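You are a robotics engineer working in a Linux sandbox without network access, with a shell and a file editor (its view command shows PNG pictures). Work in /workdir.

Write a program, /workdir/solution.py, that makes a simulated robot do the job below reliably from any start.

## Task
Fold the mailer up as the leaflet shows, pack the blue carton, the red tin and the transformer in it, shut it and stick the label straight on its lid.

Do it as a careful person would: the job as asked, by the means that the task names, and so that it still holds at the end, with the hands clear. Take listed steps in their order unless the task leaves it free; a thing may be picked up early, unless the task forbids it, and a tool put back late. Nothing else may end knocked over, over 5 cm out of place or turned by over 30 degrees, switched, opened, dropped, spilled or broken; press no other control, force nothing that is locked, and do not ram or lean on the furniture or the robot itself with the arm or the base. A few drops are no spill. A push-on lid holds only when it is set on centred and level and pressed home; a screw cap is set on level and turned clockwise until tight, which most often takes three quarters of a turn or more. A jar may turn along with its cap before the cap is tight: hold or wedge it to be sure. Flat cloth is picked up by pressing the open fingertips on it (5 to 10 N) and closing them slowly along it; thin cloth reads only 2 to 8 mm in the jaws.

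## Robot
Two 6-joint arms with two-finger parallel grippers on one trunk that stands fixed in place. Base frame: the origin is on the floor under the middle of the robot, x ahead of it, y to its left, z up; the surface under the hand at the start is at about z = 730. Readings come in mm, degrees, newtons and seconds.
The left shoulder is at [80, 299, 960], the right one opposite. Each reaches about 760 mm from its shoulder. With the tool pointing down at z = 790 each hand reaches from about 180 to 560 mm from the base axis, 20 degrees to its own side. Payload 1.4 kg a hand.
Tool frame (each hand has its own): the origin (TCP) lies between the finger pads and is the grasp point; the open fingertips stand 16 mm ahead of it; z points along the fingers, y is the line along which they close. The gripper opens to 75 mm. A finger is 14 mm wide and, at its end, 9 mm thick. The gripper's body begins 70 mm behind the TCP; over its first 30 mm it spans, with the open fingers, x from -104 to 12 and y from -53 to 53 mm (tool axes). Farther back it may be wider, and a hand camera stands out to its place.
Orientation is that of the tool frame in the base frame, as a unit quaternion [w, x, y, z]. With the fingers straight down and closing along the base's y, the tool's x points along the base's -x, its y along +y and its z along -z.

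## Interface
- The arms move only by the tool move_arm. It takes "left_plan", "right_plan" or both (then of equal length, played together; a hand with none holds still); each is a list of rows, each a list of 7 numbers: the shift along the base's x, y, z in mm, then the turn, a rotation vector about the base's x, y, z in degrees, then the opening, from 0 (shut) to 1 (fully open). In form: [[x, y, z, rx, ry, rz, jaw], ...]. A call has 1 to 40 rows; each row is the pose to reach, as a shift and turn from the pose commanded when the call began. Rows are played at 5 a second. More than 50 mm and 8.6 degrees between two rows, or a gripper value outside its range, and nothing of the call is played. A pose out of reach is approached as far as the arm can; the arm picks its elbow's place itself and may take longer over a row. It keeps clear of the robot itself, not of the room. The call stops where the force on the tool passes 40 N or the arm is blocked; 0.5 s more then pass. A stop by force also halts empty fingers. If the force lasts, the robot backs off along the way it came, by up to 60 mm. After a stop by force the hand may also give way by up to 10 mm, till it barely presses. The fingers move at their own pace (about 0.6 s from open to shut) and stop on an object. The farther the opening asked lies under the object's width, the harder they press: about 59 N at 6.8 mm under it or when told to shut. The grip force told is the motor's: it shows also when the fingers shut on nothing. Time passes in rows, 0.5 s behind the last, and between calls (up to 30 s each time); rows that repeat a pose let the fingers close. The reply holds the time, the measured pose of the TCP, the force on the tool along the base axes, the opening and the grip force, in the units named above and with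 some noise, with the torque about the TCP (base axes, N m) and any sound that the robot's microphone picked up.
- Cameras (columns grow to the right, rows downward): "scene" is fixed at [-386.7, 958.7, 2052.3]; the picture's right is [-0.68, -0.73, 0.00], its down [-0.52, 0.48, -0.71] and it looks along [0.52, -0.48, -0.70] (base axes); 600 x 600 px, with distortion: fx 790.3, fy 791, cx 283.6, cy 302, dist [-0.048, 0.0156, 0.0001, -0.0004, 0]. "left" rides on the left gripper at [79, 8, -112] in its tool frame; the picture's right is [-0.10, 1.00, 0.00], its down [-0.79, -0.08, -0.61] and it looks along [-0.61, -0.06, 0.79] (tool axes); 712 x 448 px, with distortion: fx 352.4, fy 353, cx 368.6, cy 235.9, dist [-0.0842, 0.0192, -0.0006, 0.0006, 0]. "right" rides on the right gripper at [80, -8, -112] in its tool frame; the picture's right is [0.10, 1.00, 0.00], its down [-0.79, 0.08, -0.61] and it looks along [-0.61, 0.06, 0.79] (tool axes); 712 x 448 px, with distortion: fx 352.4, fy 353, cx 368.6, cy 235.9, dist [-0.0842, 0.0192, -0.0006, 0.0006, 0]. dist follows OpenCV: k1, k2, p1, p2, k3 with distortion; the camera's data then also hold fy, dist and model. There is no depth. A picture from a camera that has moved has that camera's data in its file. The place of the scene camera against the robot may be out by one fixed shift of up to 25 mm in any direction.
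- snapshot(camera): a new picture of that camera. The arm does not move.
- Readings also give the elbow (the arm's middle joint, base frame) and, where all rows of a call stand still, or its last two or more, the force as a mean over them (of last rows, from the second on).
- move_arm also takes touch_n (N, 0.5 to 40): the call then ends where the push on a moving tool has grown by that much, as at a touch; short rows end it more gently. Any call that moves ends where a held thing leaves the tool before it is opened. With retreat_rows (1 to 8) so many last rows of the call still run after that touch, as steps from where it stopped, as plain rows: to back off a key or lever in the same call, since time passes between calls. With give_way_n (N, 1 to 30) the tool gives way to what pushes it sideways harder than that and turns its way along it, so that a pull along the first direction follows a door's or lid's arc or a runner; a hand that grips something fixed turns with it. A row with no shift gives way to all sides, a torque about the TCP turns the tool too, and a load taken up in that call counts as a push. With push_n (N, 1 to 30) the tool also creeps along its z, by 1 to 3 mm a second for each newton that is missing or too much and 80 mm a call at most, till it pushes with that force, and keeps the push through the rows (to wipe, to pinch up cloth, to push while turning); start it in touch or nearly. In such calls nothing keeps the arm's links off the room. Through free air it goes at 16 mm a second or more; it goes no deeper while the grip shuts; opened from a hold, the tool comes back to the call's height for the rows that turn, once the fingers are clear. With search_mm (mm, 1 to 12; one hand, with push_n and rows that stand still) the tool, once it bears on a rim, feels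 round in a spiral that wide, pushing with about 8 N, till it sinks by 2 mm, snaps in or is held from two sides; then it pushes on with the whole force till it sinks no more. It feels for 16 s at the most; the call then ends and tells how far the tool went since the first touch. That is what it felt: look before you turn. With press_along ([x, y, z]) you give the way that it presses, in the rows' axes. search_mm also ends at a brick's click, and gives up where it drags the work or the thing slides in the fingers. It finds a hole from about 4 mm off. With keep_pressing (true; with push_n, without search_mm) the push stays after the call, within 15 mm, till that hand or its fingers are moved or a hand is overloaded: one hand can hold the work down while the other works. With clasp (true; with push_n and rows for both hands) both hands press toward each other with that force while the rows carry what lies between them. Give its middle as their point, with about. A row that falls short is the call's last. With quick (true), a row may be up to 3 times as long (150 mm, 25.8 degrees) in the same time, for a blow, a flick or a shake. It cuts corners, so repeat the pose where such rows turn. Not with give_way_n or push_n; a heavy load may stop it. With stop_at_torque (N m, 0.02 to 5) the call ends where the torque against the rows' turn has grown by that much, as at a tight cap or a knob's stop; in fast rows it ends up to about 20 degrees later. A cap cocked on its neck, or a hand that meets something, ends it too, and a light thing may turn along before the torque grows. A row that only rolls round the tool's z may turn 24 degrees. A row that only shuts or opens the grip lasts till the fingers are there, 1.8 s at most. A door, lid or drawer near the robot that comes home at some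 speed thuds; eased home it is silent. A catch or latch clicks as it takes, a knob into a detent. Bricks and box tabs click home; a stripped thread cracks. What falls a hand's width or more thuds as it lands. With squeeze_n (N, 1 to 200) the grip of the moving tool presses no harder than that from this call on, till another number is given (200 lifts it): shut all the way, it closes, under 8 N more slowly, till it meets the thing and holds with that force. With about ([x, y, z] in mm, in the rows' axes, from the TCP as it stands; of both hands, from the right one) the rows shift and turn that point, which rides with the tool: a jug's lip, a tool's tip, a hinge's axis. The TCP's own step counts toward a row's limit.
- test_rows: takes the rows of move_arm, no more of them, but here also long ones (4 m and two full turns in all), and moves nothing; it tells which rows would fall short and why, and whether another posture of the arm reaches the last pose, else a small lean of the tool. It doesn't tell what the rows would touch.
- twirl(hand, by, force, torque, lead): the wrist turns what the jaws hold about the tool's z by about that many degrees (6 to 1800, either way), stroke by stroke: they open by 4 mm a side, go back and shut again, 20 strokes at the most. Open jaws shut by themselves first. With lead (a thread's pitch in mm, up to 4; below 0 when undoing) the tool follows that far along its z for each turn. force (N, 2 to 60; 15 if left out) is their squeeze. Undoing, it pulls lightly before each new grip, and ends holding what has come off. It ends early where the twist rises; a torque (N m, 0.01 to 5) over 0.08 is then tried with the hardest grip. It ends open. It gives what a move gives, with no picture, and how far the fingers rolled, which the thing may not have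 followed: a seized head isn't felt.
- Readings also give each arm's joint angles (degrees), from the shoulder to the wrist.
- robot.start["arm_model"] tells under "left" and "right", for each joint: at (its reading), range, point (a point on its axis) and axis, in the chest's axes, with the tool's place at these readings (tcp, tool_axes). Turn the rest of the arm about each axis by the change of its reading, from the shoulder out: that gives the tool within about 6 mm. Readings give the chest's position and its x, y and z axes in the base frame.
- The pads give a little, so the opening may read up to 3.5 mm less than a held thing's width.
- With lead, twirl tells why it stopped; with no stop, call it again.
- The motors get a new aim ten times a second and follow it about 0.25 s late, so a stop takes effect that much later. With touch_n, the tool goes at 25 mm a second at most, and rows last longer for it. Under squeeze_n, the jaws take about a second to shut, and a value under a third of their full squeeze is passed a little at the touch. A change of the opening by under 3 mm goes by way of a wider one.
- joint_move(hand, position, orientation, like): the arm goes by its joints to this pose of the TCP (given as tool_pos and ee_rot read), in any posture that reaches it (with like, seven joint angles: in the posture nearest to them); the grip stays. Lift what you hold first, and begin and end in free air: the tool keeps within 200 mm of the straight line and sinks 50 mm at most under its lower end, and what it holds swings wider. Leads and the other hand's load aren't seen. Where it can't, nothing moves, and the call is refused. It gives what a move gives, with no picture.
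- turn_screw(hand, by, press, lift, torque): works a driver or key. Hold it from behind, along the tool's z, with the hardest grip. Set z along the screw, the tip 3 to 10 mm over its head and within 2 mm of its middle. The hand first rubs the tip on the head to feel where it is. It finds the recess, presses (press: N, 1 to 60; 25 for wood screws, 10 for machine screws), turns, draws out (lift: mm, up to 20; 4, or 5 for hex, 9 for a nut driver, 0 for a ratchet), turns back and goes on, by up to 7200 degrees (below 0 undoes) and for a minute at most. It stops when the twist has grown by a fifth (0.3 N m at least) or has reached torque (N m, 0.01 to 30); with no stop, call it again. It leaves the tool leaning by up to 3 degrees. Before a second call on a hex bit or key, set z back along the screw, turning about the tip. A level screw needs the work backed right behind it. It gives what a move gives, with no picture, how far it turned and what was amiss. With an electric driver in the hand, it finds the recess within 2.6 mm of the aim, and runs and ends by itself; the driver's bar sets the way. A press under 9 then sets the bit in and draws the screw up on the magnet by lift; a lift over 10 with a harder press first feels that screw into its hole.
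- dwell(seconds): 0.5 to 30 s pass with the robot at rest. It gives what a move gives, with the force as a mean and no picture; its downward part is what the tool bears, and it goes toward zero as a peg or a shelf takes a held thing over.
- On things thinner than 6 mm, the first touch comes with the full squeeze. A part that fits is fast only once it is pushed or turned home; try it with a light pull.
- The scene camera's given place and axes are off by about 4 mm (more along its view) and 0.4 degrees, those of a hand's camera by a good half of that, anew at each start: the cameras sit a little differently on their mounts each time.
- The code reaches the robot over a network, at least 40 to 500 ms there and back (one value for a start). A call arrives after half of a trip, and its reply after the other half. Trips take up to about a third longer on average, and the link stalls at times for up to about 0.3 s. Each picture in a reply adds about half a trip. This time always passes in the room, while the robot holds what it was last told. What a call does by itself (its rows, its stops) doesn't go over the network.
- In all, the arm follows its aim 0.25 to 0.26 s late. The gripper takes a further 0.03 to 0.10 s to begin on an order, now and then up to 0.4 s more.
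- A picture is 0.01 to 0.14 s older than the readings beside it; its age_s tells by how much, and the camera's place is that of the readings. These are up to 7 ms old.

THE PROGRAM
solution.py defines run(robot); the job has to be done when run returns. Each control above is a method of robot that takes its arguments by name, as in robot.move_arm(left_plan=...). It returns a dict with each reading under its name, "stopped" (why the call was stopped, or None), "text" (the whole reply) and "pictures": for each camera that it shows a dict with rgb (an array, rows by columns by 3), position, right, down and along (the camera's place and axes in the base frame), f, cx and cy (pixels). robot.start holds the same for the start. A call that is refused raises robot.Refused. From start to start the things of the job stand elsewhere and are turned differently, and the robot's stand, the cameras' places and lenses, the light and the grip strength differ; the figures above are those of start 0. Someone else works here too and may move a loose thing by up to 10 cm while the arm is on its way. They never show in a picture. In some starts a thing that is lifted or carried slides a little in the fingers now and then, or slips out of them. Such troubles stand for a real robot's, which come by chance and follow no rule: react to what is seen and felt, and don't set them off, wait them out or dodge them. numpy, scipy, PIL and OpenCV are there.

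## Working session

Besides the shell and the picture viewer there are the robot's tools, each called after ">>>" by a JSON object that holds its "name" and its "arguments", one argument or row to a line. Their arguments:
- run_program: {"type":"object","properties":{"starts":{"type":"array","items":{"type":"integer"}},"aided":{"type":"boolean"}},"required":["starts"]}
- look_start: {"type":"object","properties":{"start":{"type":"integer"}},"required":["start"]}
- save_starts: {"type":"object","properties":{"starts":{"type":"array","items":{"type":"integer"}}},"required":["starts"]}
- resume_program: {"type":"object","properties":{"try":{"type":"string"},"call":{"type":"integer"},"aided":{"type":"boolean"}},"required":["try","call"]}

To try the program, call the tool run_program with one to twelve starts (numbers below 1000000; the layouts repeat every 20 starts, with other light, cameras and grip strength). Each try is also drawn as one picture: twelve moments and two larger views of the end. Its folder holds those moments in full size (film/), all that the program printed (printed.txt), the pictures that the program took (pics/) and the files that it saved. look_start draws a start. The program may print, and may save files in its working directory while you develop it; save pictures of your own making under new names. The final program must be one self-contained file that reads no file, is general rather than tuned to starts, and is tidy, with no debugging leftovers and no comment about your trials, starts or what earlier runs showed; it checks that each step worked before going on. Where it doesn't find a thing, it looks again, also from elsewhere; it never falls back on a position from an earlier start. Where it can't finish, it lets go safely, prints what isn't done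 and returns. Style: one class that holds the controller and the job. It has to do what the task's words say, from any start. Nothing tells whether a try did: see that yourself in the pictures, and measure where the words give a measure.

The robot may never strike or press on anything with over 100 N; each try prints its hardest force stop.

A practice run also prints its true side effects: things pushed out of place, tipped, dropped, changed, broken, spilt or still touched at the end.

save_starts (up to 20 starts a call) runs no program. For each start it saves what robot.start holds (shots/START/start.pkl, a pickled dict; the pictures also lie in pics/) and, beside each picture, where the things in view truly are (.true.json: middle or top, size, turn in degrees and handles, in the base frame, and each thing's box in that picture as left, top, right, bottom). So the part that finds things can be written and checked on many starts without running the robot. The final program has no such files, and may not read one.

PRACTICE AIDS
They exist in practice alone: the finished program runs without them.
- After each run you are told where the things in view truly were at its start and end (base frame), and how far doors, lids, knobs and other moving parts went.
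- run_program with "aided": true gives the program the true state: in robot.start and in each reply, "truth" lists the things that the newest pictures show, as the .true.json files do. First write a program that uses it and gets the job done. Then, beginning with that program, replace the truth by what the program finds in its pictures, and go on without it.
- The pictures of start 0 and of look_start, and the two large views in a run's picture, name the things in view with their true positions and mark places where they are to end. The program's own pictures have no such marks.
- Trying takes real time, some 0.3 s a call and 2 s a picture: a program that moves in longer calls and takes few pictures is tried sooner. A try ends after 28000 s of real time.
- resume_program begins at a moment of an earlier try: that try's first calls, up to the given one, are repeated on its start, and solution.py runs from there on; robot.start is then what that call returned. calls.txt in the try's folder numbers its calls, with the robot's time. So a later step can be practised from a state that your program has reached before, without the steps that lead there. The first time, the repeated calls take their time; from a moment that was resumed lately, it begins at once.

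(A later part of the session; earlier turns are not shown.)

```bash
cd /workdir; cat src/e_pack.py; cat dev/wrap.py; cat dev/x_all.py
```

```text
    # ---- the goods

    def fit_good(self, name, views, near, least=0.3):
        """A good's pose from views of it near a place, or from a pose that is about right; None where they disagree.

        It is taken to lie flat unless it reaches over the board's edge or does not look flat."""
        good = GOODS[name]
        x, y = near[:2] - self.home[:2]
        inside = np.all(np.abs(self.local(near[:3])[:2]) < (57, 84))
        z = BOARD_Z + good.half_size[2] + CARD * inside - np.interp(x, [290, 325], [0, 11])
        yaws = range(0, 360, 30) if len(good.parts) > 1 and len(near) == 3 else [0]
        spread, yaw = ((8, 8, 3, 12, 5, 5), 0) if len(near) == 3 else ((4, 4, 3, 5, 5, 5), near[3])
        for loose in (0, 1)[int(x > 275 or y > 360):]:
            start = near if loose and len(near) > 3 else np.r_[near[:2], z, yaw, 0, 0]
            pose, quality = self.fit_thing(views, good.parts, start, np.multiply(spread, (1, 1, loose, 1, loose, loose)), yaws)
            if quality > least:
                return pose
        return None

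    def find_good(self, name):
        """Looks for a good where it was last seen, then all over the left side of the board and in the mailer."""
        colour, z = GOODS[name].parts[0].colour, BOARD_Z + 14
        places = [self.goods.pop(name)[:3]] if name in self.goods else []
        places += [self.placed([x, y, 14], self.home) for x, y in ((170, 260), (270, 160), (30, 290), (280, 340), (-60, 170))]
        for place in places + [self.placed([0, 0, 14])] + places:
            for _ in range(3):
                view = self.peek("left", place, (260, 300, 340))
                aimed, place = place, self.spot(view, colour, z, place, 260)
                if place is None or np.linalg.norm(place - aimed) < 35:
                    break
            pose = None if place is None else self.fit_good(name, [view], place)
            if pose is not None:
                self.goods[name] = pose
                return
        raise self.Failed(f"the {name} was not found")

    def grasps(self, name):
        """The ways to grip a good, the plainest first. Skewed or rolled jaws straighten it as they close."""
        good, pose, found = GOODS[name], self.goods[name], []
        square = len(good.parts) > 1
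        for turn, skew, roll, pitch in product(range(0, 360, 90 if square else 15), (0, 10, -10, 20, -20)[:5 if square else 1],
                                               (0, 9, -9), range(good.pitches[0] % 6 + 6, 76, 6)):
            heading, width = (pose[3] + turn + skew + 180) % 360 - 180, 2 * good.half_size[turn % 180 == 0]
            if abs(heading) < 125:
                awkward = abs(heading) / 10 + abs(pitch - np.clip(pitch, *good.pitches)) + 1.5 * abs(skew) + 3 * abs(roll)
                found.append((awkward, Grasp(self.turn(z=turn + skew) @ self.turn(x=roll), pitch, width,
                                             min(WIDE, width + 17 + abs(skew) / 2), 1 + abs(roll) / 4)))
        return [grasp for _, grasp in sorted(found, key=lambda pair: pair[0])]

    def over(self, name, grasp, up):
        """The open hand at some height on its way down to a good; far to the left it comes in under the bench."""
        pose = self.goods[name]
        frame = self.attitude(pose) @ grasp.turn
        rot, away = frame @ self.tilt(-grasp.pitch, 0, 0), np.interp(up, [20, 55], [0, 0.6]) * max(0, pose[1] - self.home[1] - 285)
        return Waypoint(pose[:3] + frame @ [-GOODS[name].offset, 0, grasp.height] - rot @ GRIP + [0, -away, up], rot, grasp.jaw)

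    def pick(self, name, blocked, confirmed):
        """Grips a good and lifts it; returns the tool's pitch on it and where it sits in the hand, or None.

        A last look from close by has to show it in its place, unless that place is confirmed already.
        The tool's orientation is added to the blocked ones where it meets something on the way down."""
        def over(up, jaw=None):
            return self.over(name, grasp, up)._replace(jaw=grasp.jaw if jaw is None else jaw)

        def room_of(choice):
            if any(np.linalg.norm(self.turn_between(rot, self.over(name, choice, 0).rot)) < 20 for rot in blocked):
                return -99
            return min(self.room("left", self.over(name, choice, up), boxes) for up in (0, 20, 45, 80))

        boxes = self.obstacles(but=name)
        room, grasp = self.best(self.grasps(name), room_of)
        self.check(room > -6, f"the {name} lies out of the hand's reach")
        try:
            self.travel("left", over(80))
            lag = self.settle("left", over(40), tolerance=1.5, tries=2)
            pose = self.fit_good(name, [self.look("left")], self.goods[name])
            if pose is not None and np.linalg.norm(pose[:3] - self.goods[name][:3]) < 12:
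                self.goods[name] = pose
            elif not confirmed:
                self.go("left", [over(80)])
                return None
            self.go("left", [self.moved(over(up), lag) for up in (35, 20, 0)], step=8, hold=1)
            self.check(self.pose("left")[0][2] - over(0).pos[2] < 11, "the hand stopped short")
        except self.Failed:
            blocked.append(over(0).rot)
            self.go("left", [self.moved(self.here("left"), [0, -10, 25]), over(80)])
            self.resync()
            return None
        self.go("left", [self.moved(over(0, 0), lag)], hold=5, squeeze_n=30)
        pos, rot = self.pose("left")
        if abs(self.width("left") + 1 - grasp.width) > 5:
            self.go("left", [self.moved(over(0), lag)] * 2 + [over(up) for up in (20, 45, 80)], squeeze_n=200)
            return None
        self.go("left", [over(up, 0) for up in (20, 45, 80)], step=20)
        return grasp.pitch, (self.goods[name][:3] - pos) @ rot * [1, 0, 1]

    def stow(self, name, pitch, held):
        """Sets a good down in its place in the mailer, or beside it for a new grip where this one does not suit.

        Tells whether it was then seen in its place."""
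        good, width = GOODS[name], self.width("left")
        (x, y), tool, lean, rest = good.slot, np.clip(pitch, *good.pitches), -good.slot[1] / 5, CARD
        if abs(pitch - tool) > 13:
            others = [self.local(pose[:3])[:2] for other, pose in self.goods.items() if other != name]
            x, y = max(((20, 225), (120, 240), (20, 300)), key=lambda spot: min(110, *np.linalg.norm(np.subtract(others, spot), axis=1)))
            tool, lean, rest = np.clip(pitch, 15, 47), 0, 0
        rest += good.half_size[2] + 0.5 + 0.6 * good.half_size[0] * (abs(self.sin(pitch - tool)) + abs(self.sin(lean)))

        def put(ahead, z, jaw=0.0):
            return self.at([x + ahead, y, z], self.turn(x=-lean) @ self.tilt(-tool, 0, 0), jaw, held)

        self.travel("left", put(-26, 130), holding=name, hold=2)
        if self.width("left") < width - 6 or width < 20:
            return False
        lag = self.settle("left", put(-6, 80), tolerance=1.5, tries=2)
        self.go("left", [self.moved(put(*place), lag) for place in ((-6, 45), (-5, rest + 6))], step=15)
        self.go("left", [self.moved(put(0, rest), lag)], step=3, hold=1)
        self.go("left", [self.moved(put(*place, width + 6), lag) for place in [(0, rest)] * 3 + [(-3, 35), (-4, 90), (-26, 130)]],
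                squeeze_n=200)
        self.goods[name] = np.r_[self.placed([x, y, rest]), self.box[2], 0, 0]
        self.travel("left", self.lookout("left"))
        views = self.locate(("lid",))
        pose = self.fit_good(name, [views[int(y > 0)]], self.goods[name][:3], least=0.18) if (x, y) == good.slot else None
        if pose is not None:
            self.goods[name] = pose
        return pose is not None

    def stowed(self, name):
        """Whether a good lies flat in its place, clear of where the lid's flap and wings go."""
        good, pose = GOODS[name], self.goods[name]
        corners = self.local(np.vstack([part.corners for part in good.parts]) @ self.attitude(pose).T + pose[:3])
        return (np.abs(self.local(pose[:3])[:2] - good.slot).max() < 16 and corners[:, 0].min() > -51
                and np.abs(corners[:, 1]).max() < 76 and corners[:, 2].max() < 34)

    def pack(self, name):
        blocked, confirmed = [], False
        for _ in range(7):
            if not self.stowed(name):
                place, grip = self.goods[name][:3], self.pick(name, blocked, confirmed)
                if not (grip and self.stow(name, *grip)):
                    self.find_good(name)
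                confirmed = np.linalg.norm(self.goods[name][:3] - place) < 6
        self.check(self.stowed(name), f"the {name} could not be packed")

    def pack_goods(self):
        self.reach("right", [self.lookout("right")])
        middle = self.placed([170, 260, 14], self.home)
        view = self.peek("left", middle, (340,))
        self.see_bench(view)
        spots = {name: self.spot(view, good.parts[0].colour, middle[2], middle, 260) for name, good in GOODS.items()}
        self.goods = {name: np.r_[spot, 0, 0, 0] for name, spot in spots.items() if spot is not None}
        for name in reversed(GOODS):
            self.find_good(name)
        for name in GOODS:
            self.pack(name)
        self.travel("left", self.lookout("left"))

    # ---- the label

    def see_label(self, place, yaw):
        """The pose of the label where it lies level around a place, or None."""
        view = self.peek("right", place, (220, 260))
        place = self.spot(view, "white", place[2], place, 110)
        if place is None:
            return None
        pose, quality = self.fit_thing([view], LABEL, np.r_[place, yaw, 0, 0], (4, 4, 0, 4, 0, 0))
        return pose if quality > 0.5 else None

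    def take_label(self):
        """Pinches the end of the label that overhangs its feeder, and peels it off."""
        def grip(ahead, up, jaw=0.0):
            turn = self.turn(z=pose[3])
            rot = turn @ self.tilt(-60, 0, 90)
            return Waypoint(pose[:3] + turn @ [ahead - 45, 0, up] - TIP * rot[:, 2], rot, jaw)

        poses = (self.see_label(self.placed([x, y, 75], self.home), self.home[2])
                 for x, y in ((170, -275), (120, -220), (200, -320), (170, -275)))
        pose = next((pose for pose in poses if pose is not None), None)
        self.check(pose is not None, "the label was not found on its feeder")
        self.go("right", [grip(-50, 100, 30), grip(-35, 45, 30), grip(-25, 12, 30)])
        lag = self.settle("right", grip(11, 0, 30))
        self.go("right", [self.moved(grip(11, 0, jaw), lag) for jaw in (15, 0)], hold=4)
        self.go("right", [grip(9, 10), grip(4, 25), grip(-5, 50), grip(-20, 80)], step=8)

    def label_in_hand(self):
        """Shows the label to the left camera; returns its turn in the jaws and the place of its held end there, or None."""
        rot, tip = self.tilt(-50, 0, 90), self.placed([-20, LABEL_AT[1], 150])
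        self.go("right", [Waypoint(tip + [0, 0, 20] - TIP * rot[:, 2], rot, 0), Waypoint(tip - TIP * rot[:, 2], rot, 0)])
        self.go("left", [self.gaze(tip + [75, -12, -24], self.tilt(-6, 12, -90), 280)._replace(jaw=0)], hold=1)
        pos, rot = self.pose("right")
        start = np.r_[pos + TIP * rot[:, 2] + self.turn(y=46) @ [34, 0, 0], 0, 0, 46]
        pose, quality = self.fit_thing([self.look("left")], LABEL, start, (3, 4, 0, 5, 0, 3))
        self.go("left", [self.lookout("left")._replace(jaw=0)])
        return (pose[3], (pose[:3] - 34 * self.attitude(pose)[:, 0] - pos) @ rot * [1, 0, 1]) if quality > 0.4 else None

    def lay_label(self, skew, held):
        """Sets the label's far end on the lid, bends the rest down after it, and pins it while the sticky finger lets go."""
        def grip(x, z, jaw=0.0):
            return self.at([x, LABEL_AT[1], z], self.tilt(-50, 0, 90) @ self.turn(y=skew), jaw, held)

        along, path = (np.arange(50) + 0.5) / 50, []
        for slope, loose in ((46, 79), (36, 79), (26, 79), (16, 79), (8, 79), (0, 79), (0, 50), (0, 35)):
            bend = slope + (40 - slope) * along ** 2
            path.append((LABEL_AT[0] - 34 + loose * (1 - self.cos(bend).mean()), 61.5 + loose * self.sin(bend).mean()))
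        lag = self.settle("right", grip(path[0][0], path[0][1] + 6))
        x, z = path[-1]
        self.go("right", [self.moved(grip(*p), lag) for p in path], step=5, hold=1)
        self.hold_down("left", (LABEL_AT[0] + 22, LABEL_AT[1]), self.tilt(14, 24, -90), 75, force=8, level=60)
        self.go("right", [self.moved(grip(x, z + 2, 7.5), lag), self.moved(grip(x, z + 5, 15), lag)], hold=2)
        self.go("right", [grip(x - 8, z + 5, 15), grip(x - 20, z + 8, 15), grip(x - 22, z + 30, 15)], step=5)
        self.go("left", [self.moved(self.here("left"), [0, 0, z]) for z in (0, 15)] + [self.lookout("left")._replace(jaw=0)])
        self.go("right", [grip(-40, 140, 15), self.lookout("right")])

    def label_on_lid(self, views):
        """Whether the views show the label straight in its place."""
        pose, quality = self.fit_thing(views, LABEL, np.r_[self.placed([*LABEL_AT, 60]), self.box[2], 0, 0], (4, 4, 0, 4, 0, 0))
        return quality > 0.5 and abs(pose[3] - self.box[2]) < 5 and np.linalg.norm(self.local(pose[:3])[:2] - LABEL_AT) < 12

    def press_label(self):
        """Dabs the label down all over with both fingertips, from its middle line outward."""
        def tip(x, jaw, z, force=0.0):
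            return self.at([LABEL_AT[0] + x, LABEL_AT[1], z], self.tilt(-3, 0, 0), jaw, (4, 0, TIP), (0, 0, -force))

        self.go("right", [self.parked("right")])
        self.reach("left", [tip(0, 0, 115), tip(37, 0, 75)])
        for jaw, way in ((0, -1), (26, 1), (52, -1)):
            self.go("left", [tip(x, jaw, z, force) for x in way * np.linspace(-37, 37, 6)
                             for z, force in ((69, 0), (64, 0), (60, 4), (59.5, 6), (59.5, 6), (69, 0), (69, 0))])
        self.go("left", [tip(-20, 52, 130)])

    def stick_label(self):
        for _ in range(3):
            self.take_label()
            grip = self.label_in_hand()
            if grip:
                break
        self.check(grip, "the label did not come off its feeder")
        for _ in range(3):
            if grip:
                self.lay_label(*grip)
                grip = not self.label_on_lid(self.locate()) and self.label_in_hand()
        self.press_label()
        views = self.see_lid()
        self.check(self.folds["lid"] > 90, "the lid came open again")
        self.check(self.label_on_lid(views), "the label does not lie straight in its place")

    # ---- the job

    def steps(self):
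        return [("finding the mailer", self.calibrate), ("the front wall", self.raise_front), ("the back wall", self.raise_back),
                ("the right ears", self.fold_right_ears), ("the right wall", self.fold_right_side),
                ("the left wall", self.fold_left_side), ("packing the goods", self.pack_goods),
                ("the lid's wings", self.fold_wings), ("the tuck flap", self.crease_flap),
                ("shutting the lid", self.shut_lid), ("the label", self.stick_label)]

    def withdraw(self):
        """Lets go and takes both hands up and away."""
        for hand in HANDS:
            for path in ([self.here(hand, max(30, self.width(hand)))] * 3,
                         [self.moved(self.here(hand, max(30, self.width(hand))), [0, 0, 60], back=50)], [self.parked(hand)]):
                try:
                    self.go(hand, path, squeeze_n=200)
                except (self.Failed, self.robot.Refused):
                    pass

    def work(self):
        steps = self.steps()
        for k, (name, step) in enumerate(steps):
            try:
                step()
            except Exception as reason:
                print(f"Stopped: {reason}. Not done: {', '.join(name for name, _ in steps[k:])}.")
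                self.withdraw()
                return
        self.both(lambda hand: [self.parked(hand)])
        print("The mailer is folded, packed, shut and labelled.")


def run(robot):
    Packer(robot).work()

# ======== development wrapper
import pickle, os, sys, time, traceback
np.set_printoptions(precision=1, suppress=True, linewidth=170)
SHORT = {'front wall':'F','back wall':'B','lid':'lid','tuck flap':'flap','left lid wing':'wL','right lid wing':'wR',
 'left front ear':'eFL','right front ear':'eFR','left back ear':'eBL','right back ear':'eBR',
 'left outer wall':'oL','left wall top':'tL','left inner wall':'iL','right outer wall':'oR','right wall top':'tR','right inner wall':'iR'}
SHORT = {'mailer '+k:v for k,v in SHORT.items()}
class Count:
    def __init__(s, r): s.r = r; s.n = 0; s.start = r.start; s.Refused = r.Refused; s.T={}; s.now={}; s.note(r.start)
    def note(s,r):
        s.now={t['name']:t for t in r.get('truth',[])}; s.T.update(s.now)
    def __getattr__(s, k):
        f = getattr(s.r, k)
        def g(**kw):
            s.n += 1
            r = f(**kw); s.note(r)
            if k != 'snapshot':
                extra = [l for l in r['text'].split('\n') if l and not l.startswith(('clock', 'left_', 'right_', 'chest', 'left joints', 'right joints', 'stops so far')) and 'stops so far' not in l]
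                if extra: log('   ! #%d' % s.n, ' | '.join(extra).replace('hand out of reach, approached as far as the arm can','SHORT').replace('; the commanded pose is now the measured one','')[:220])
            return r
        return g
LOG=[None]
def log(*a):
    if LOG[0] is None: LOG[0]=open('log.txt','w')
    print(*a,file=LOG[0],flush=True)
def caller():
    f=sys._getframe(2)
    while f.f_code.co_name in('go','both','reach','move','settle','<lambda>','wait','look','<listcomp>','travel','peek'): f=f.f_back
    return '%s:%d'%(f.f_code.co_name,f.f_lineno-f.f_code.co_firstlineno)
class Dev(Packer):
    def __init__(s,robot,path=None):
        c=Count(robot)
        if path: c.start={**c.start,'pictures':{h:{'rgb':np.ones((9,9,3))+np.arange(9)[:,None,None]} for h in HANDS}}
        super().__init__(c); s.seen={}; s.offs=np.zeros(3); s.lastm=None; s.k=0
        if path:
            s.__dict__.update(pickle.load(open(path,'rb'))); s.robot.n=s.ncalls; s.robot.T={**s.T,**s.robot.T}
            s.goal={h:g and Waypoint(*g) for h,g in s.goal.items()}
    def save(s):
        s.wait(.5); s.ncalls=s.robot.n; s.T=s.robot.T; s.clock=s.state['clock']
        D={k:v for k,v in s.__dict__.items() if k not in('robot','state','marks')}; D['goal']={h:g and tuple(g) for h,g in s.goal.items()}
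        pickle.dump(D,open('step%d.pkl'%s.k,'wb'))
    def true_box(s):
        m=s.robot.T.get('mailer'); return np.array([*m['centre'][:2],m['yaw']+90.])+s.offs if m else None
    def status(s,tag,hands=()):
        T=s.robot.now; t='#%d %s'%(s.robot.n,tag)
        if 'mailer' in T:
            m=(*np.array(T['mailer']['centre']).astype(int).tolist(),T['mailer']['yaw']+90,T['mailer']['tilt'])
            if m!=s.lastm: t+=' M(%d,%d,%d) y%g t%g'%m
            s.lastm=m
        for k,v in SHORT.items():
            if k in T and abs(T[k]['now']-s.seen.get(v,0))>=.9: s.seen[v]=T[k]['now']; t+=' %s=%.3g'%(v,T[k]['now'])
        for k in (*GOODS,'label'):
            if k in T:
                c=(*np.array(T[k]['centre']).astype(int).tolist(),T[k]['yaw'],T[k]['tilt'])
                if k in s.seen and np.abs(np.subtract(c,s.seen[k])).max()>1: t+=' %s(%d,%d,%d y%d t%d)'%(k[:4],*c)
                s.seen[k]=c
        for h in hands:
            g=s.goal[h]; p,R=s.pose(h); e=(g.pos+16*g.rot[:,2]-p-16*R[:,2])@s.turn(z=s.box[2]) if g else np.zeros(3)
            t+=' %s e(%.0f,%.0f,%.0f) F(%.0f,%.0f,%.0f) w%.1f'%(h[0],*e,*s.state[h+'_wrist_force'],s.width(h))
        log(t)
    def move(s,paths,**o):
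        c=caller()
        try: super().move(paths,**o)
        finally:
            if c[:5]!='study': s.status(c,paths)
    def wait(s,seconds):
        c=caller(); super().wait(seconds)
        if seconds>.5: s.status(c)
    def look(s,cam):
        c=caller(); n=s.robot.n; v=super().look(cam)
        if s.robot.n>n+3: log('  unsteady',c,(s.robot.n-n+1)//2)
        if c[:5]!='study' or getattr(s,'keep_all',0):
            D={k:x for k,x in v.items() if k not in('redness','warmth','card','blue','red','yellow','grey','white')}; D['rgb']=np.clip(v['rgb'],0,255).astype(np.uint8)
            D.update(truth=s.robot.now,T=dict(s.robot.T),box=s.box,folds=dict(s.folds),offs=s.offs,caller=c,home=s.home)
            os.makedirs('views',exist_ok=True); pickle.dump(D,open('views/%03d_%s.pkl'%(s.robot.n,cam),'wb'))
            s.status('look '+cam)
        return v
    def fit_arms(s,views):
        r=super().fit_arms(views)
        if len(views)>12: log('  fit',len(views),r,s.error['left'][18:],s.error['right'][18:])
        return r
    def calibrate(s):
        super().calibrate(); t=s.true_box()
        if t is not None: s.offs=s.box-t; log('  calibrated',s.box,'offs',s.offs)
    def fit_mailer(s,views,box,loose):
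        b,f,n=super().fit_mailer(views,box,loose); t=s.true_box()
        log('  located',b,'err',None if t is None else b-t,'n',n,' '.join('%s %.0f'%(k,f[k]) for k in loose))
        return b,f,n
    def support(s,views,folds,rather_than):
        v=super().support(views,folds,rather_than); log('  support %.2f against'%v,rather_than); return v
    def fit_thing(s,views,parts,pose,*a,**k):
        x,q=super().fit_thing(views,parts,pose,*a,**k); name=next((n for n,g in GOODS.items() if g.parts is parts),'label'); t=s.robot.T.get(name)
        log('  fit',name[:4],s.local(x[:3]),x[3:],'q %.2f'%q,*(('err',x[:3]-t['centre']-[*s.offs[:2],0],'%.0f'%((x[3]-t['yaw']+45)%90-45)) if t else ()))
        return x,q
    def see_bench(s,v): super().see_bench(v); log('  bench',s.bench,'abs %.0f'%(s.bench+s.home[1]-s.offs[1]))
    def best(s,ch,f,enough=4.):
        ch=list(ch); r,c=Packer.best(ch,f,enough); who=sys._getframe(1).f_code.co_name; i=[x is c for x in ch].index(True)
        if who=='pick': log('  grasp h%d p%d%s r%.0f #%d'%((np.degrees(np.arctan2(c[0][1,0],c[0][0,0]))+s.goods[sys._getframe(1).f_locals['name']][3]+180)%360-180,c[1],' roll'*(c[4]>1),r,i))
        elif r<enough or who=='travel' and i>0: log('  %s #%d r%.0f'%(who,i,r))
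        return r,c
    def work(s,last=99):
        steps=s.steps()
        while s.k<min(last,len(steps)):
            log('== step',s.k,steps[s.k][0],'call',s.robot.n,'clock %.0f'%s.state['clock'],'real %.0f'%(time.time()-T0))
            steps[s.k][1](); s.k+=1; s.save()
        if s.k==len(steps): s.both(lambda h:[s.parked(h)]); log('DONE clock',s.state['clock'])
T0=time.time()
def run(robot):
    try: main(robot)
    except Exception as e:
        log('FAILED',repr(e),' < '.join('%s:%d'%(f.name,f.lineno) for f in traceback.extract_tb(e.__traceback__)[::-1][:6]))
        if not isinstance(e,Packer.Failed): log(traceback.format_exc()[-600:])
        for c in('scene',*HANDS): robot.snapshot(camera=c)
    log('real %.0f s'%(time.time()-T0))
def main(robot):
    Dev(robot).work()
```

```bash
cd /workdir; cat src/c_vision.py
```

```text
    # ---- cameras

    @staticmethod
    def white_balance(rgb):
        """The gains that give the green mat its usual colour."""
        ratios = np.log((rgb[:200] + 8.0) / (rgb[:200, :, 1:2] + 8.0)).reshape(-1, 3)
        mat = np.median(ratios[ratios[:, 0] < np.percentile(ratios[:, 0], 6) + 0.08], 0)
        return np.exp(np.clip([-0.21, 0, -0.11] - mat, -0.12, 0.12))

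    def look(self, camera):
        """A view taken once the picture stands still, since the hand may come to rest later than its readings."""
        details = []
        for _ in range(6):
            picture = self.robot.snapshot(camera=camera)["pictures"][camera]
            green = np.log(picture["rgb"][:200, :, 1] + 8.0)
            details.append((cv2.GaussianBlur(green, (0, 0), 1.5) - cv2.GaussianBlur(green, (0, 0), 5)).ravel())
            if len(details) > 1 and np.corrcoef(details[-2:])[0, 1] > 0.9:
                break
            self.wait(0.5)
        return self.view(camera, picture)

    def view(self, camera, picture):
        """A picture with its lens, its corrected pose and its colour measures."""
        rgb = (picture["rgb"] * self.balance[camera]).astype(np.float32)
        axes = np.array([picture["right"], picture["down"], picture["along"]]).T
        view = dict(
            camera=camera, rgb=rgb, dist=np.array(picture["dist"], float),
            focal=np.array([picture["f"], picture.get("fy", picture["f"])]),
            centre=np.array([picture["cx"], picture["cy"]]),
            pos=np.array(picture["position"], float), rot=Rotation.from_matrix(axes).as_matrix(),
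            redness=np.log((rgb[..., 0] + 8) / (rgb[..., 1] + 8)),
            warmth=rgb[..., 0] - 0.5 * (rgb[..., 1] + rgb[..., 2]))
        view["card"] = (view["redness"] > 0.14).astype(np.float32) - (view["redness"] < -0.1)
        if camera in HANDS:
            view["q"] = self.joints(camera)
            pos, rot = self.chain(camera, view["q"])[:2]
            view["mount"] = rot.T @ (view["pos"] - pos), rot.T @ view["rot"]
            view["pos"], view["rot"] = self.camera_pose(view)
        return view

    def camera_pose(self, view, error=None):
        error = self.error[view["camera"]] if error is None else error
        pos, rot = self.true_pose(view["camera"], view["q"], error)
        offset, axes = view["mount"]
        return pos + rot @ (offset + error[12:15]), rot @ self.turn(*error[15:18]) @ axes

    @staticmethod
    def project(view, points, pose=None):
        pos, rot = pose or (view["pos"], view["rot"])
        c = (np.asarray(points, float) - pos) @ rot
        x, y = (np.clip(c[..., i] / np.maximum(c[..., 2], 1e-3), -9, 9) for i in (0, 1))
        k1, k2, p1, p2, k3 = view["dist"]
        r2 = np.minimum(x * x + y * y, 3.0)
        gain = 1 + r2 * (k1 + r2 * (k2 + r2 * k3))
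        u = x * gain + 2 * p1 * x * y + p2 * (r2 + 2 * x * x)
        v = y * gain + p1 * (r2 + 2 * y * y) + 2 * p2 * x * y
        return np.stack([u, v], -1) * view["focal"] + view["centre"]

    @staticmethod
    def sample(image, pixels):
        pixels = np.clip(pixels, -99, 9999).astype(np.float32)
        return cv2.remap(image, pixels[..., 0], pixels[..., 1], cv2.INTER_LINEAR)

    @staticmethod
    def hull_mask(view, shapes):
        """The pixels that the convex shapes around these sets of pixels cover."""
        mask = np.zeros(view["card"].shape, np.uint8)
        for pixels in shapes:
            cv2.fillConvexPoly(mask, cv2.convexHull(np.round(8 * pixels.reshape(-1, 2)).astype(np.int32)), 1, shift=3)
        return mask

    def plan_view(self, view, image, xs, ys, z):
        """The picture as seen from above, on a grid in the level plane at height z."""
        x, y = np.meshgrid(xs, ys, indexing="ij")
        return self.sample(image, self.project(view, np.stack([x, y, np.full(x.shape, z)], -1)))

    def gaze(self, target, rot, distance):
        """The waypoint from which a hand's camera sees the target just beyond the fingertips."""
        return Waypoint(target - rot @ (np.array([79, 0, -112]) + distance * np.array([-0.42, 0, 0.91])), rot, WIDE)

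    def peek(self, hand, target, distances, but=None):
        """A view of a target, from a place where the hand has room and nothing stands in between."""
        boxes, side = self.obstacles(but), SIDE[hand]

        def room_of(waypoint):
            ray = waypoint.pos + waypoint.rot @ [79, 0, -112] - target
            sight = np.c_[target + np.outer(np.linspace(50 / np.linalg.norm(ray), 1, 12), ray), np.full(12, 22)]
            room = self.room(hand, waypoint, boxes, 36)
            return min(room if room > 3 else room - 100, self.gap(sight, boxes))

        goals = (self.gaze(target, self.turn(z=side * yaw) @ self.tilt(pitch, 0, 0), distance)
                 for pitch, distance, yaw in product((-8, -25, -42), distances, (0, -30, 30, -60, 60, -90)))
        self.travel(hand, self.best(goals, room_of, enough=8)[1], hold=1)
        return self.look(hand)

    # ---- seeing the mailer

    def outline_marks(self):
        """Points along each panel's outline on the flat blank: panel, place, and the directions along and out."""
        marks = []
        for index, panel in enumerate(PANELS.values()):
            outline = np.c_[panel.outline, np.zeros(len(panel.outline))]
            for a, b in zip(outline, np.roll(outline, -1, 0)):
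                along, count = self.unit(b - a), int(np.linalg.norm(b - a) / 5)
                out = np.cross(along, [0, 0, 1])
                out *= np.sign(out @ (a - outline.mean(0)))
                marks += [(index, a + (k + 0.5) / count * (b - a), along, out) for k in range(count)]
        return [np.array(column) for column in zip(*marks)]

    def folded(self, panels, points, box, folds):
        """Where points of the flat blank, each on the panel of its index, are in the room."""
        rots, shifts = map(np.array, zip(*self.frames(folds).values()))
        return self.placed(np.einsum("nij,...nj->...ni", rots[panels], points) + shifts[panels], box)

    def silhouette(self, view, box, folds, pose=None):
        shapes = []
        for (rot, shift), panel in zip(self.frames(folds).values(), PANELS.values()):
            corners = np.array([(*p, z) for z in (0, CARD) for p in panel.outline])
            corners = np.vstack([corners, (corners + np.roll(corners, 1, 0)) / 2])
            shapes.append(self.project(view, self.placed(corners @ rot.T + shift, box), pose))
        return self.hull_mask(view, shapes)

    def edges(self, view, box, folds, reach, pose=None):
        """Where card meets mat near the model's silhouette: panels, blank points, pixels and their normals."""
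        panels, points, along, out = self.marks
        pixels, ahead, outside, upper = self.project(view, self.folded(
            panels, np.array([points, points + along, points + out, points + [0, 0, CARD]]), box, folds), pose)
        across = self.unit(ahead - pixels)[:, ::-1] * [1, -1]
        across *= np.sign(np.sum(across * (outside - pixels), 1))[:, None]
        top = np.sum(across * (upper - pixels), 1) > 0
        pixels, points = np.where(top[:, None], upper, pixels), points + np.outer(top, [0, 0, CARD])
        covered = self.sample(self.silhouette(view, box, folds, pose), pixels + np.multiply.outer([2.5, 8], across))
        keep = ~covered.any(0) & np.all((pixels > 8) & (pixels < np.subtract(view["card"].shape[::-1], 8)), axis=1)
        keep[0] = True
        panels, points, pixels, across = panels[keep], points[keep], pixels[keep], across[keep]
        steps = np.arange(-reach - 6, reach + 6.01, 0.5)
        grid = pixels[:, None] + steps[None, :, None] * across[:, None]
        red, warm = (sum(self.sample(view[key], grid + k * across[:, None, ::-1] * [1, -1]) for k in (-1, 0, 1)) / 3
                     for key in ("redness", "warmth"))
        i = np.arange(12, len(steps) - 12)
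        drop = warm[:, i - 2] - warm[:, i + 2]
        score = drop * ((red[:, i - 6] > 0.12) & (np.minimum(red[:, i + 8], red[:, i + 12]) < -0.08))
        rows, peak = np.arange(len(points)), np.clip(score.argmax(1), 1, len(i) - 2)
        before, best, after = (drop[rows, peak + k] for k in (-1, 0, 1))
        shift = steps[i][peak] + np.clip((before - after) / np.minimum(before - 2 * best + after, -1e-6), -2, 2) / 4
        good = score[rows, peak] > 5
        return panels[good], points[good], (pixels + shift[:, None] * across)[good], across[good]

    def misfit(self, view, edges, box, folds, pose=None):
        panels, points, found, across = edges
        return np.sum((self.project(view, self.folded(panels, points, box, folds), pose) - found) * across, 1)

    def fit_mailer(self, views, box, loose):
        """The mailer's place and its loose folds that fit the views best, and the number of edge points that agree."""
        start = np.r_[box, [self.folds[name] for name in loose]]
        spread = np.r_[30, 30, 15, np.full(len(loose), 4.0)]
        x, agree = start, 0

        def folds_at(x):
            return {**self.folds, **dict(zip(loose, x[3:]))}

        for reach in (30, 20, 12, 7, 4):
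            edges = [self.edges(view, x[:3], folds_at(x), reach) for view in views]
            fit = least_squares(lambda x: np.concatenate(
                [self.misfit(v, e, x[:3], folds_at(x)) for v, e in zip(views, edges)] + [(x - start) / spread]),
                x, loss="cauchy", f_scale=max(1.0, reach / 5), max_nfev=12)
            x, agree = fit.x, np.sum(np.abs(fit.fun[:-len(x)]) < 1.8)
            x[2:] -= 360 * np.round((x - start)[2:] / 360)
        return x[:3], folds_at(x), agree

    def likeness(self, view, box, folds):
        """How well the view shows card just inside the model's silhouette and mat just outside."""
        mask, kernel = self.silhouette(view, box, folds), np.ones((17, 17), np.uint8)
        return np.sum(view["card"] * (2.0 * mask - cv2.erode(mask, kernel) - cv2.dilate(mask, kernel)))

    def lookout(self, hand):
        return self.at([-20, SIDE[hand] * 230, 170], self.tilt(0, SIDE[hand] * 22, SIDE[hand] * -90), WIDE)

    def locate(self, loose=()):
        """Looks at the mailer from beside it and updates its place and the folds named; returns the views."""
        for enough in (220, 220, 120):
            self.both(lambda h: self.via(h, self.lookout(h).rot, WIDE) + [self.lookout(h)], hold=1)
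            self.resync()
            views = [self.look(h) for h in HANDS]
            box, folds, agree = self.fit_mailer(views, self.box, loose)
            if agree >= enough:
                self.box, self.folds = box, folds
                return views
            around = [self.box + [x, y, 0] for x in range(-108, 109, 12) for y in range(-108, 109, 12)]
            self.box = max(around, key=lambda box: sum(self.likeness(v, box, self.folds) for v in views))
        raise self.Failed("the mailer is not seen in the shape that it should have")

    def support(self, views, folds, rather_than):
        """From -1 to 1, how far the views speak for some fold angles and against others."""
        votes = pixels = 0
        for view in views:
            one, other = (self.silhouette(view, self.box, {**self.folds, **f}).astype(int) for f in (folds, rather_than))
            votes += np.sum(view["card"] * (one - other))
            pixels += np.sum(np.abs(view["card"] * (one - other)))
        return votes / (pixels + 100)

    # ---- seeing the goods and the label

    @staticmethod
    def colour(view, name):
        """From -1 to 1, how much each pixel looks like a colour."""
        if name not in view:
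            red, green, blue = np.log(view["rgb"] + 8).transpose(2, 0, 1)
            grey = np.minimum(0.13 - np.abs(red - green - 0.03), 0.16 - np.abs(blue - green + 0.04))
            if name == "white":
                mat = np.median(green[view["card"] < 0]) if (view["card"] < 0).any() else 4.6
                grey = np.minimum(grey, green - mat - 0.25)
            margin = {"blue": np.minimum(blue - green - 0.12, blue - red - 0.24), "grey": 2 * grey, "white": 2 * grey,
                      "red": np.minimum(red - green - 0.42, red + blue - 2 * green - 0.24),
                      "yellow": np.minimum(green - blue - 0.6, 3 * green - blue - 2 * red - 0.3)}[name]
            size = 9 if name in ("white", "red") else 5
            share = cv2.morphologyEx(np.clip(margin / 0.1, -1, 1), cv2.MORPH_CLOSE, np.ones((size, size), np.uint8))
            view[name] = cv2.GaussianBlur(share, (0, 0), 0.7) * (0.6 if name == "grey" else 1)
        return view[name]

    def spot(self, view, colour, z, near, reach):
        """The middle of the largest patch of a colour around a place, or None."""
        xs, ys = (np.arange(-reach, reach, 2.0) + middle for middle in near[:2])
        plan = (self.plan_view(view, self.colour(view, colour), xs, ys, z) > 0.3).astype(np.uint8)
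        plan[xs > self.home[0] + 370] = 0
        plan[:, ys > self.home[1] + 410] = 0
        plan = cv2.morphologyEx(plan, cv2.MORPH_OPEN, np.ones((2, 2), np.uint8))
        _, labels, _, middles = cv2.connectedComponentsWithStats(cv2.morphologyEx(plan, cv2.MORPH_CLOSE, np.ones((15, 15), np.uint8)))
        areas = np.bincount(labels.ravel(), plan.ravel())
        if areas.max() < 35:
            return None
        j, i = middles[areas.argmax()]
        return np.array([xs[0] + 2 * i, ys[0] + 2 * j, z])

    def see_bench(self, view):
        """Measures how far to the left of the flat mailer the bench's wooden edge overhangs the table."""
        xs, ys = np.arange(40, 200.0), np.arange(364, 415.0)
        wood = np.median(self.plan_view(view, view["redness"], self.home[0] + xs, self.home[1] + ys, BOARD_Z + 86), 0) > 0.15
        solid = np.convolve(wood, np.ones(12), "valid") == 12
        if solid.any():
            self.bench = ys[solid.argmax()]

    def attitude(self, pose):
        """The orientation in a thing's pose: x, y, z, yaw, and its tip about the room's x and y."""
        return self.turn(pose[4], pose[5]) @ self.turn(z=pose[3])

    def agreement(self, view, parts, pose):
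        """The sum over a thing's drawn pixels of how well their colours agree with the view, and their weight."""
        rot = self.attitude(pose)
        solids = [(part, part.corners @ rot.T + pose[:3]) for part in parts]
        solids.sort(key=lambda solid: (solid[0].layer, -np.linalg.norm(solid[1].mean(0) - view["pos"])))
        shapes = [self.project(view, corners) for _, corners in solids]
        low, high = (np.clip(end, 0, view["card"].shape[::-1]).astype(int) for end in (
            np.vstack(shapes).min(0) - 1, np.vstack(shapes).max(0) + 2))
        if min(high - low) < 3:
            return 0.0, 0.0
        drawn, weight = np.zeros((2, *(high - low)[::-1]), np.float32)
        for (part, _), pixels in zip(solids, shapes):
            fine = np.zeros(3 * np.array(drawn.shape), np.float32)
            cv2.fillConvexPoly(fine, cv2.convexHull(np.round(24 * (pixels - low) + 8).astype(np.int32)), 1, shift=3)
            cover = cv2.resize(fine, drawn.shape[::-1], interpolation=cv2.INTER_AREA)
            drawn += cover * (self.colour(view, part.colour)[low[1]:high[1], low[0]:high[0]] - drawn)
            weight += cover * ((0.6 if part.colour == "grey" else 1) - weight)
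        return drawn.sum(), weight.sum()

    def fit_thing(self, views, parts, pose, spread, yaws=(0,)):
        """The pose near a given one in which a thing's drawing agrees best with the views, and how well, up to 1."""
        random, spread = np.random.default_rng(0), np.array(spread, float)
        weight = np.array([0, 0, 1, 0, 1, 1]) / (spread + 1e-6)

        def cost(trial):
            return 4 * np.sum(((trial - pose) * weight) ** 2) - sum(self.agreement(v, parts, trial)[0] for v in views)

        def refine(mean, spread, rounds, count):
            for _ in range(rounds):
                best = np.array(sorted(mean + spread * random.standard_normal((count, 6)), key=cost)[:count // 5])
                mean, spread = best.mean(0), 0.6 * spread + 0.4 * np.sqrt(np.mean((best - mean) ** 2, 0))
            return mean

        rough = min((refine(pose + [0, 0, 0, yaw, 0, 0], spread, 5, 25) for yaw in yaws), key=cost)
        found = refine(rough, 0.6 * spread, 16, 40)
        score, weight_of_pixels = np.transpose([self.agreement(v, parts, found) for v in views])
        return found, np.min(score / (weight_of_pixels + 100))

    # ---- calibration, with the flat blank as the target

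    def spot_blank(self, views):
        """A rough place of the flat blank: the best match of its shape, card inside, mat around."""
        cell = 4.0
        xs, ys = np.arange(0, 950, cell), np.arange(-350, 600, cell)
        evidence = sum(np.clip(self.plan_view(v, v["redness"], xs, ys, BOARD_Z + CARD) / 0.2, -1, 1) for v in views)
        best = (-np.inf, None)
        for yaw in range(-30, 31, 3):
            shape, kernel = np.zeros((130, 140), np.uint8), np.ones((11, 11), np.uint8)
            for panel in PANELS.values():
                corners = np.array(panel.outline) @ self.turn(z=yaw)[:2, :2].T / cell + [45, 70]
                cv2.fillPoly(shape, [np.round(corners[:, ::-1]).astype(np.int32)], 1)
            rim, ring = shape - cv2.erode(shape, kernel), cv2.dilate(shape, kernel) - shape
            score = cv2.matchTemplate(evidence, (rim / rim.sum() - ring / ring.sum()).astype(np.float32), cv2.TM_CCORR)
            i, j = np.unravel_index(score.argmax(), score.shape)
            best = max(best, (score[i, j], (xs[i + 45], ys[j + 70], float(yaw))))
        return np.array(best[1])

    def match_blank(self, view):
        """Adds the blank's edges to a view whose pose is only roughly known; tells whether enough of them agree."""
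        pos, rot = view["pos"], view["rot"]
        for reach in (30, 20, 12, 6, 3):
            edges = self.edges(view, self.box, {}, reach, (pos, rot))
            if len(edges[0]) < 40:
                return False
            pull = np.repeat([1, 3], 3) * (0.01 if reach < 10 else 0.1)
            fit = least_squares(
                lambda x: np.r_[self.misfit(view, edges, self.box, {}, (pos + x[:3], self.turn(*x[3:]) @ rot)), x * pull],
                np.zeros(6), loss="cauchy", f_scale=max(0.5, reach / 5))
            pos, rot = pos + fit.x[:3], self.turn(*fit.x[3:]) @ rot
        close = np.abs(fit.fun[:-6]) < 1.2
        view["edges"] = [part[close] for part in edges]
        return close.sum() >= 50 and close.mean() > 0.7

    def fingertips_seen(self, views):
        """The two open fingertips in a hand's pictures, where they stand still against card and mat."""
        colour = np.mean([np.linalg.norm(v["rgb"] - v["rgb"].mean(2, keepdims=True), axis=2)
                          + 0.3 * v["rgb"].mean(2) for v in views], 0).astype(np.float32)
        found = []
        for near in self.project(views[0], FINGERTIPS, views[0]["mount"]):
            u, v = np.meshgrid(near[0] + np.arange(-28, 28, 0.25), near[1] + np.arange(-22, 40, 0.25))
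            patch = self.sample(colour, np.stack([u, v], -1))
            finger, beyond = np.percentile(patch[-40:], 15), np.median(patch[:24])
            _, labels, stats, _ = cv2.connectedComponentsWithStats((patch < (finger + beyond) / 2).astype(np.uint8))
            if len(stats) < 2 or beyond < 1.5 * finger:
                return None
            mask = labels == 1 + stats[1:, cv2.CC_STAT_AREA].argmax()
            end = mask & (v < v[mask].min() + 4)
            found.append([u[end].mean(), v[end].mean()])
        return np.array(found)

    def fit_arms(self, views):
        """Fits both arms' errors and the blank's place to the matched views; returns each view's misfit."""
        spread = np.repeat([0.4, 3, 8, 0.3, 1.5, 0.25, 3], 3)
        prior = np.r_[spread, spread, 100, 100, 30]
        centre = np.r_[np.zeros(42), self.box]
        own = {h: [v for v in views if v["camera"] == h] for h in HANDS}
        tips = {h: self.fingertips_seen(own[h]) if len(own[h]) > 3 else None for h in HANDS}

        def errors(x):
            return {"left": x[:21], "right": x[21:42]}

        def of_views(x):
            for view in views:
                _, points, found, across = view["edges"]
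                pixels = self.project(view, self.placed(points, x[42:]), self.camera_pose(view, errors(x)[view["camera"]]))
                yield np.sum((pixels - found) * across, 1) / np.sqrt(len(points))

        def of_tips(x):
            for hand, error in errors(x).items():
                if tips[hand] is not None:
                    offset, axes = own[hand][0]["mount"]
                    mount = offset + error[12:15], self.turn(*error[15:18]) @ axes
                    yield 0.7 * (self.project(own[hand][0], FINGERTIPS, mount) - tips[hand]).ravel()

        fit = least_squares(lambda x: np.concatenate([*of_views(x), *of_tips(x), 0.25 * (x - centre) / prior]),
                            np.r_[self.error["left"], self.error["right"], self.box], x_scale=prior, max_nfev=12)
        self.error, self.box = errors(fit.x), fit.x[42:]
        self.goal = dict.fromkeys(HANDS)
        return np.array([np.linalg.norm(r) for r in of_views(fit.x)])

    def study_blank(self, hand, views):
        """Adds views of the blank from many postures of one arm."""
        side = SIDE[hand]
        for yaw, pitch, roll, ahead, distance in (
                (0, 10, 0, 10, 320), (-40, 5, 0, 20, 290), (-80, -5, 0, 20, 260), (-90, -22, 0, 10, 300), (-90, -45, 10, 20, 290),
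                (-50, -30, -20, 60, 240),
                (0, -20, -25, 90, 240), (35, 0, -30, 30, 260), (0, 15, 10, 0, 230), (-30, 0, 25, 20, 250),
                (0, -30, 0, 130, 230)):
            rot = self.turn(z=side * yaw) @ self.tilt(pitch, -side * roll, 0)
            goals = (self.gaze(self.placed([ahead - back, side * (20 + back), 0]), rot, distance) for back in range(0, 81, 20))
            goal = next((g for g in goals if self.posture(hand, g.pos, g.rot)[1] > 3), None)
            if goal:
                self.go(hand, [goal], hold=1)
                view = self.look(hand)
                if self.match_blank(view):
                    views.append(view)
                    if sum(v["camera"] == hand for v in views) in (1, 3):
                        self.fit_arms(views)
        self.go(hand, [self.parked(hand)])

    def calibrate(self):
        """Finds the blank, and from views of it how the arms' readings differ from their true poses."""
        first = [self.view(camera, picture) for camera, picture in self.robot.start["pictures"].items()]
        self.both(lambda hand: [self.parked(hand)])
        for _ in range(3):
            self.box, views = self.spot_blank(first), []
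            for hand in HANDS:
                self.study_blank(hand, views)
            if all(sum(v["camera"] == h for v in views) >= 5 for h in HANDS) and self.fit_arms(views).max() < 3:
                self.home = self.box.copy()
                return
            self.error = {h: np.zeros(21) for h in HANDS}
            self.both(lambda hand: [self.gaze(np.array([400.0, 50 + SIDE[hand] * 150, BOARD_Z]), DOWN, 380)], hold=1)
            first = [self.look(camera) for camera in ("scene", *HANDS)]
            self.both(lambda hand: [self.parked(hand)])
        raise self.Failed("the flat mailer was not found")
```

```bash
cd /workdir; ls runs | tail -15; d=$(ls -d runs/108*40*); ls $d; sed -n 205,245p $d/calls.txt | cut -c1-260; cat $d/printed.txt | head -30
```

```text
107_start36
107_start37
107_start39
108_start40
108_start41
108_start42
108_start43
108_start44
108_start45
108_start46
108_start47
108_start48
108_start49
108_start50
108_start51
calls.txt
film
film.png
pics
printed.txt
solution.py
205 466.3 s move_arm
206 468.3 s move_arm
207 473.1 s move_arm
208 473.3 s snapshot
209 474.6 s dwell
210 474.8 s snapshot
211 476.2 s dwell
212 476.4 s snapshot
213 476.7 s snapshot
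214 478.1 s dwell
215 478.4 s snapshot
216 480.1 s move_arm
217 481.5 s move_arm
218 484.5 s move_arm
219 487.8 s move_arm
220 490.6 s move_arm
221 492.3 s move_arm
222 493.8 s move_arm
223 495.3 s move_arm
224 497.2 s move_arm
225 499.4 s move_arm
226 501.3 s move_arm
227 506.8 s move_arm
228 507.1 s snapshot
229 508.5 s dwell
230 508.7 s snapshot
231 509.0 s snapshot
232 510.3 s dwell
233 510.5 s snapshot
234 517.4 s move_arm
235 518.5 s move_arm
236 519.7 s move_arm
237 520.9 s move_arm
238 524.0 s move_arm
239 526.2 s move_arm
240 527.5 s move_arm
241 529.0 s move_arm
242 530.5 s move_arm
243 531.9 s move_arm
244 533.4 s move_arm
245 537.0 s move_arm
Stopped: the tabs of the left wall did not click. Not done: the left wall, packing the goods, the lid's wings, the tuck flap, shutting the lid, the label.
```

```bash
cd /workdir; grep -h -B3 -A3 -i "click" runs/107_2[0-9]*/log.txt | grep -v "look l\|look r" | head -70 | cut -c1-220; grep -h -i "click" runs/10[3-7]*/log.txt | sed 's/#[0-9]*//' | sort | uniq -c | sort -rn | head
```

```text
     68    !  heard: click, clickgrep: runs/107_2[0-9]*/log.txt: No such file or directory
```

```bash
cd /workdir; ls runs | sed 's/_start.*//' | uniq -c | tail -8; for f in runs/107_*/log.txt; do grep -v "look l\|look r" $f | grep -A1 "click" | grep -v "^--" | grep -v click | cut -c1-200; done
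```

```text
      1 101
     12 102
      1 103
     12 104
      1 105
     12 106
     12 107
     12 108
#171 latch_side:11 tR=79.4 iR=101 r e(-3,-3,-7) F(-4,-3,14) w13.6
#225 latch_side:11 tL=80.7 iL=99.7 l e(-4,6,-1) F(-2,-1,12) w13.6
#196 latch_side:11 tR=79.8 iR=101 r e(-2,-2,-4) F(-3,-1,16) w14.6
#251 latch_side:11 l e(-3,7,-2) F(-2,0,15) w13.7
#185 latch_side:11 tR=79.8 iR=101 r e(-1,-3,-6) F(-2,-0,16) w13.8
#240 latch_side:11 tL=79.6 iL=101 l e(-4,7,-3) F(0,0,11) w13.4
#177 latch_side:11 tR=80 iR=100 r e(-5,-3,-5) F(-4,-2,14) w14.2
#229 latch_side:7 M(376,165,742) y2 t0 B=87.6 oL=90.5 tL=80.3 iL=100 l e(-2,8,-4) F(-2,2,14) w12.3
#200 latch_side:11 tR=79.7 iR=101 r e(-3,-1,-4) F(-2,-1,14) w15.1
#253 latch_side:11 tL=79.8 iL=100 l e(-4,6,-2) F(-1,0,10) w13.9
#201 latch_side:7 M(356,76,742) y0 t0 eBR=90 oR=90.5 tR=80.4 iR=100 r e(-3,-4,-5) F(-2,-4,11) w12.7
#259 latch_side:11 tL=80.2 iL=100 l e(-4,7,-2) F(-2,0,10) w13.4
#201 latch_side:11 tR=79.4 iR=101 r e(-3,-3,-7) F(-2,-1,19) w13.5
#255 latch_side:11 tL=79.8 iL=101 l e(-3,3,-2) F(-2,0,12) w14.7
#182 latch_side:11 tR=79.6 iR=101 r e(-2,-4,-6) F(-4,-1,18) w13.6
#237 latch_side:11 tL=80.3 iL=100 l e(-3,6,-3) F(-4,1,15) w13.7
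#216 latch_side:11 tR=79.7 iR=101 r e(-2,-2,-5) F(-2,0,18) w14.2
#269 latch_side:11 tL=80.1 iL=100 l e(-4,7,-3) F(-3,0,16) w13.2
#188 latch_side:11 tR=79.6 iR=101 r e(-2,-2,-8) F(-4,-1,16) w14.1
#242 latch_side:11 tL=79.9 iL=100 l e(-5,5,-2) F(-2,-2,10) w14.1
#175 latch_side:11 tR=80.2 iR=100 r e(-1,-5,-5) F(-4,-3,13) w14.0
#229 latch_side:9 tL=79.9 iL=100 l e(-3,5,-3) F(-2,1,14) w13.4
```

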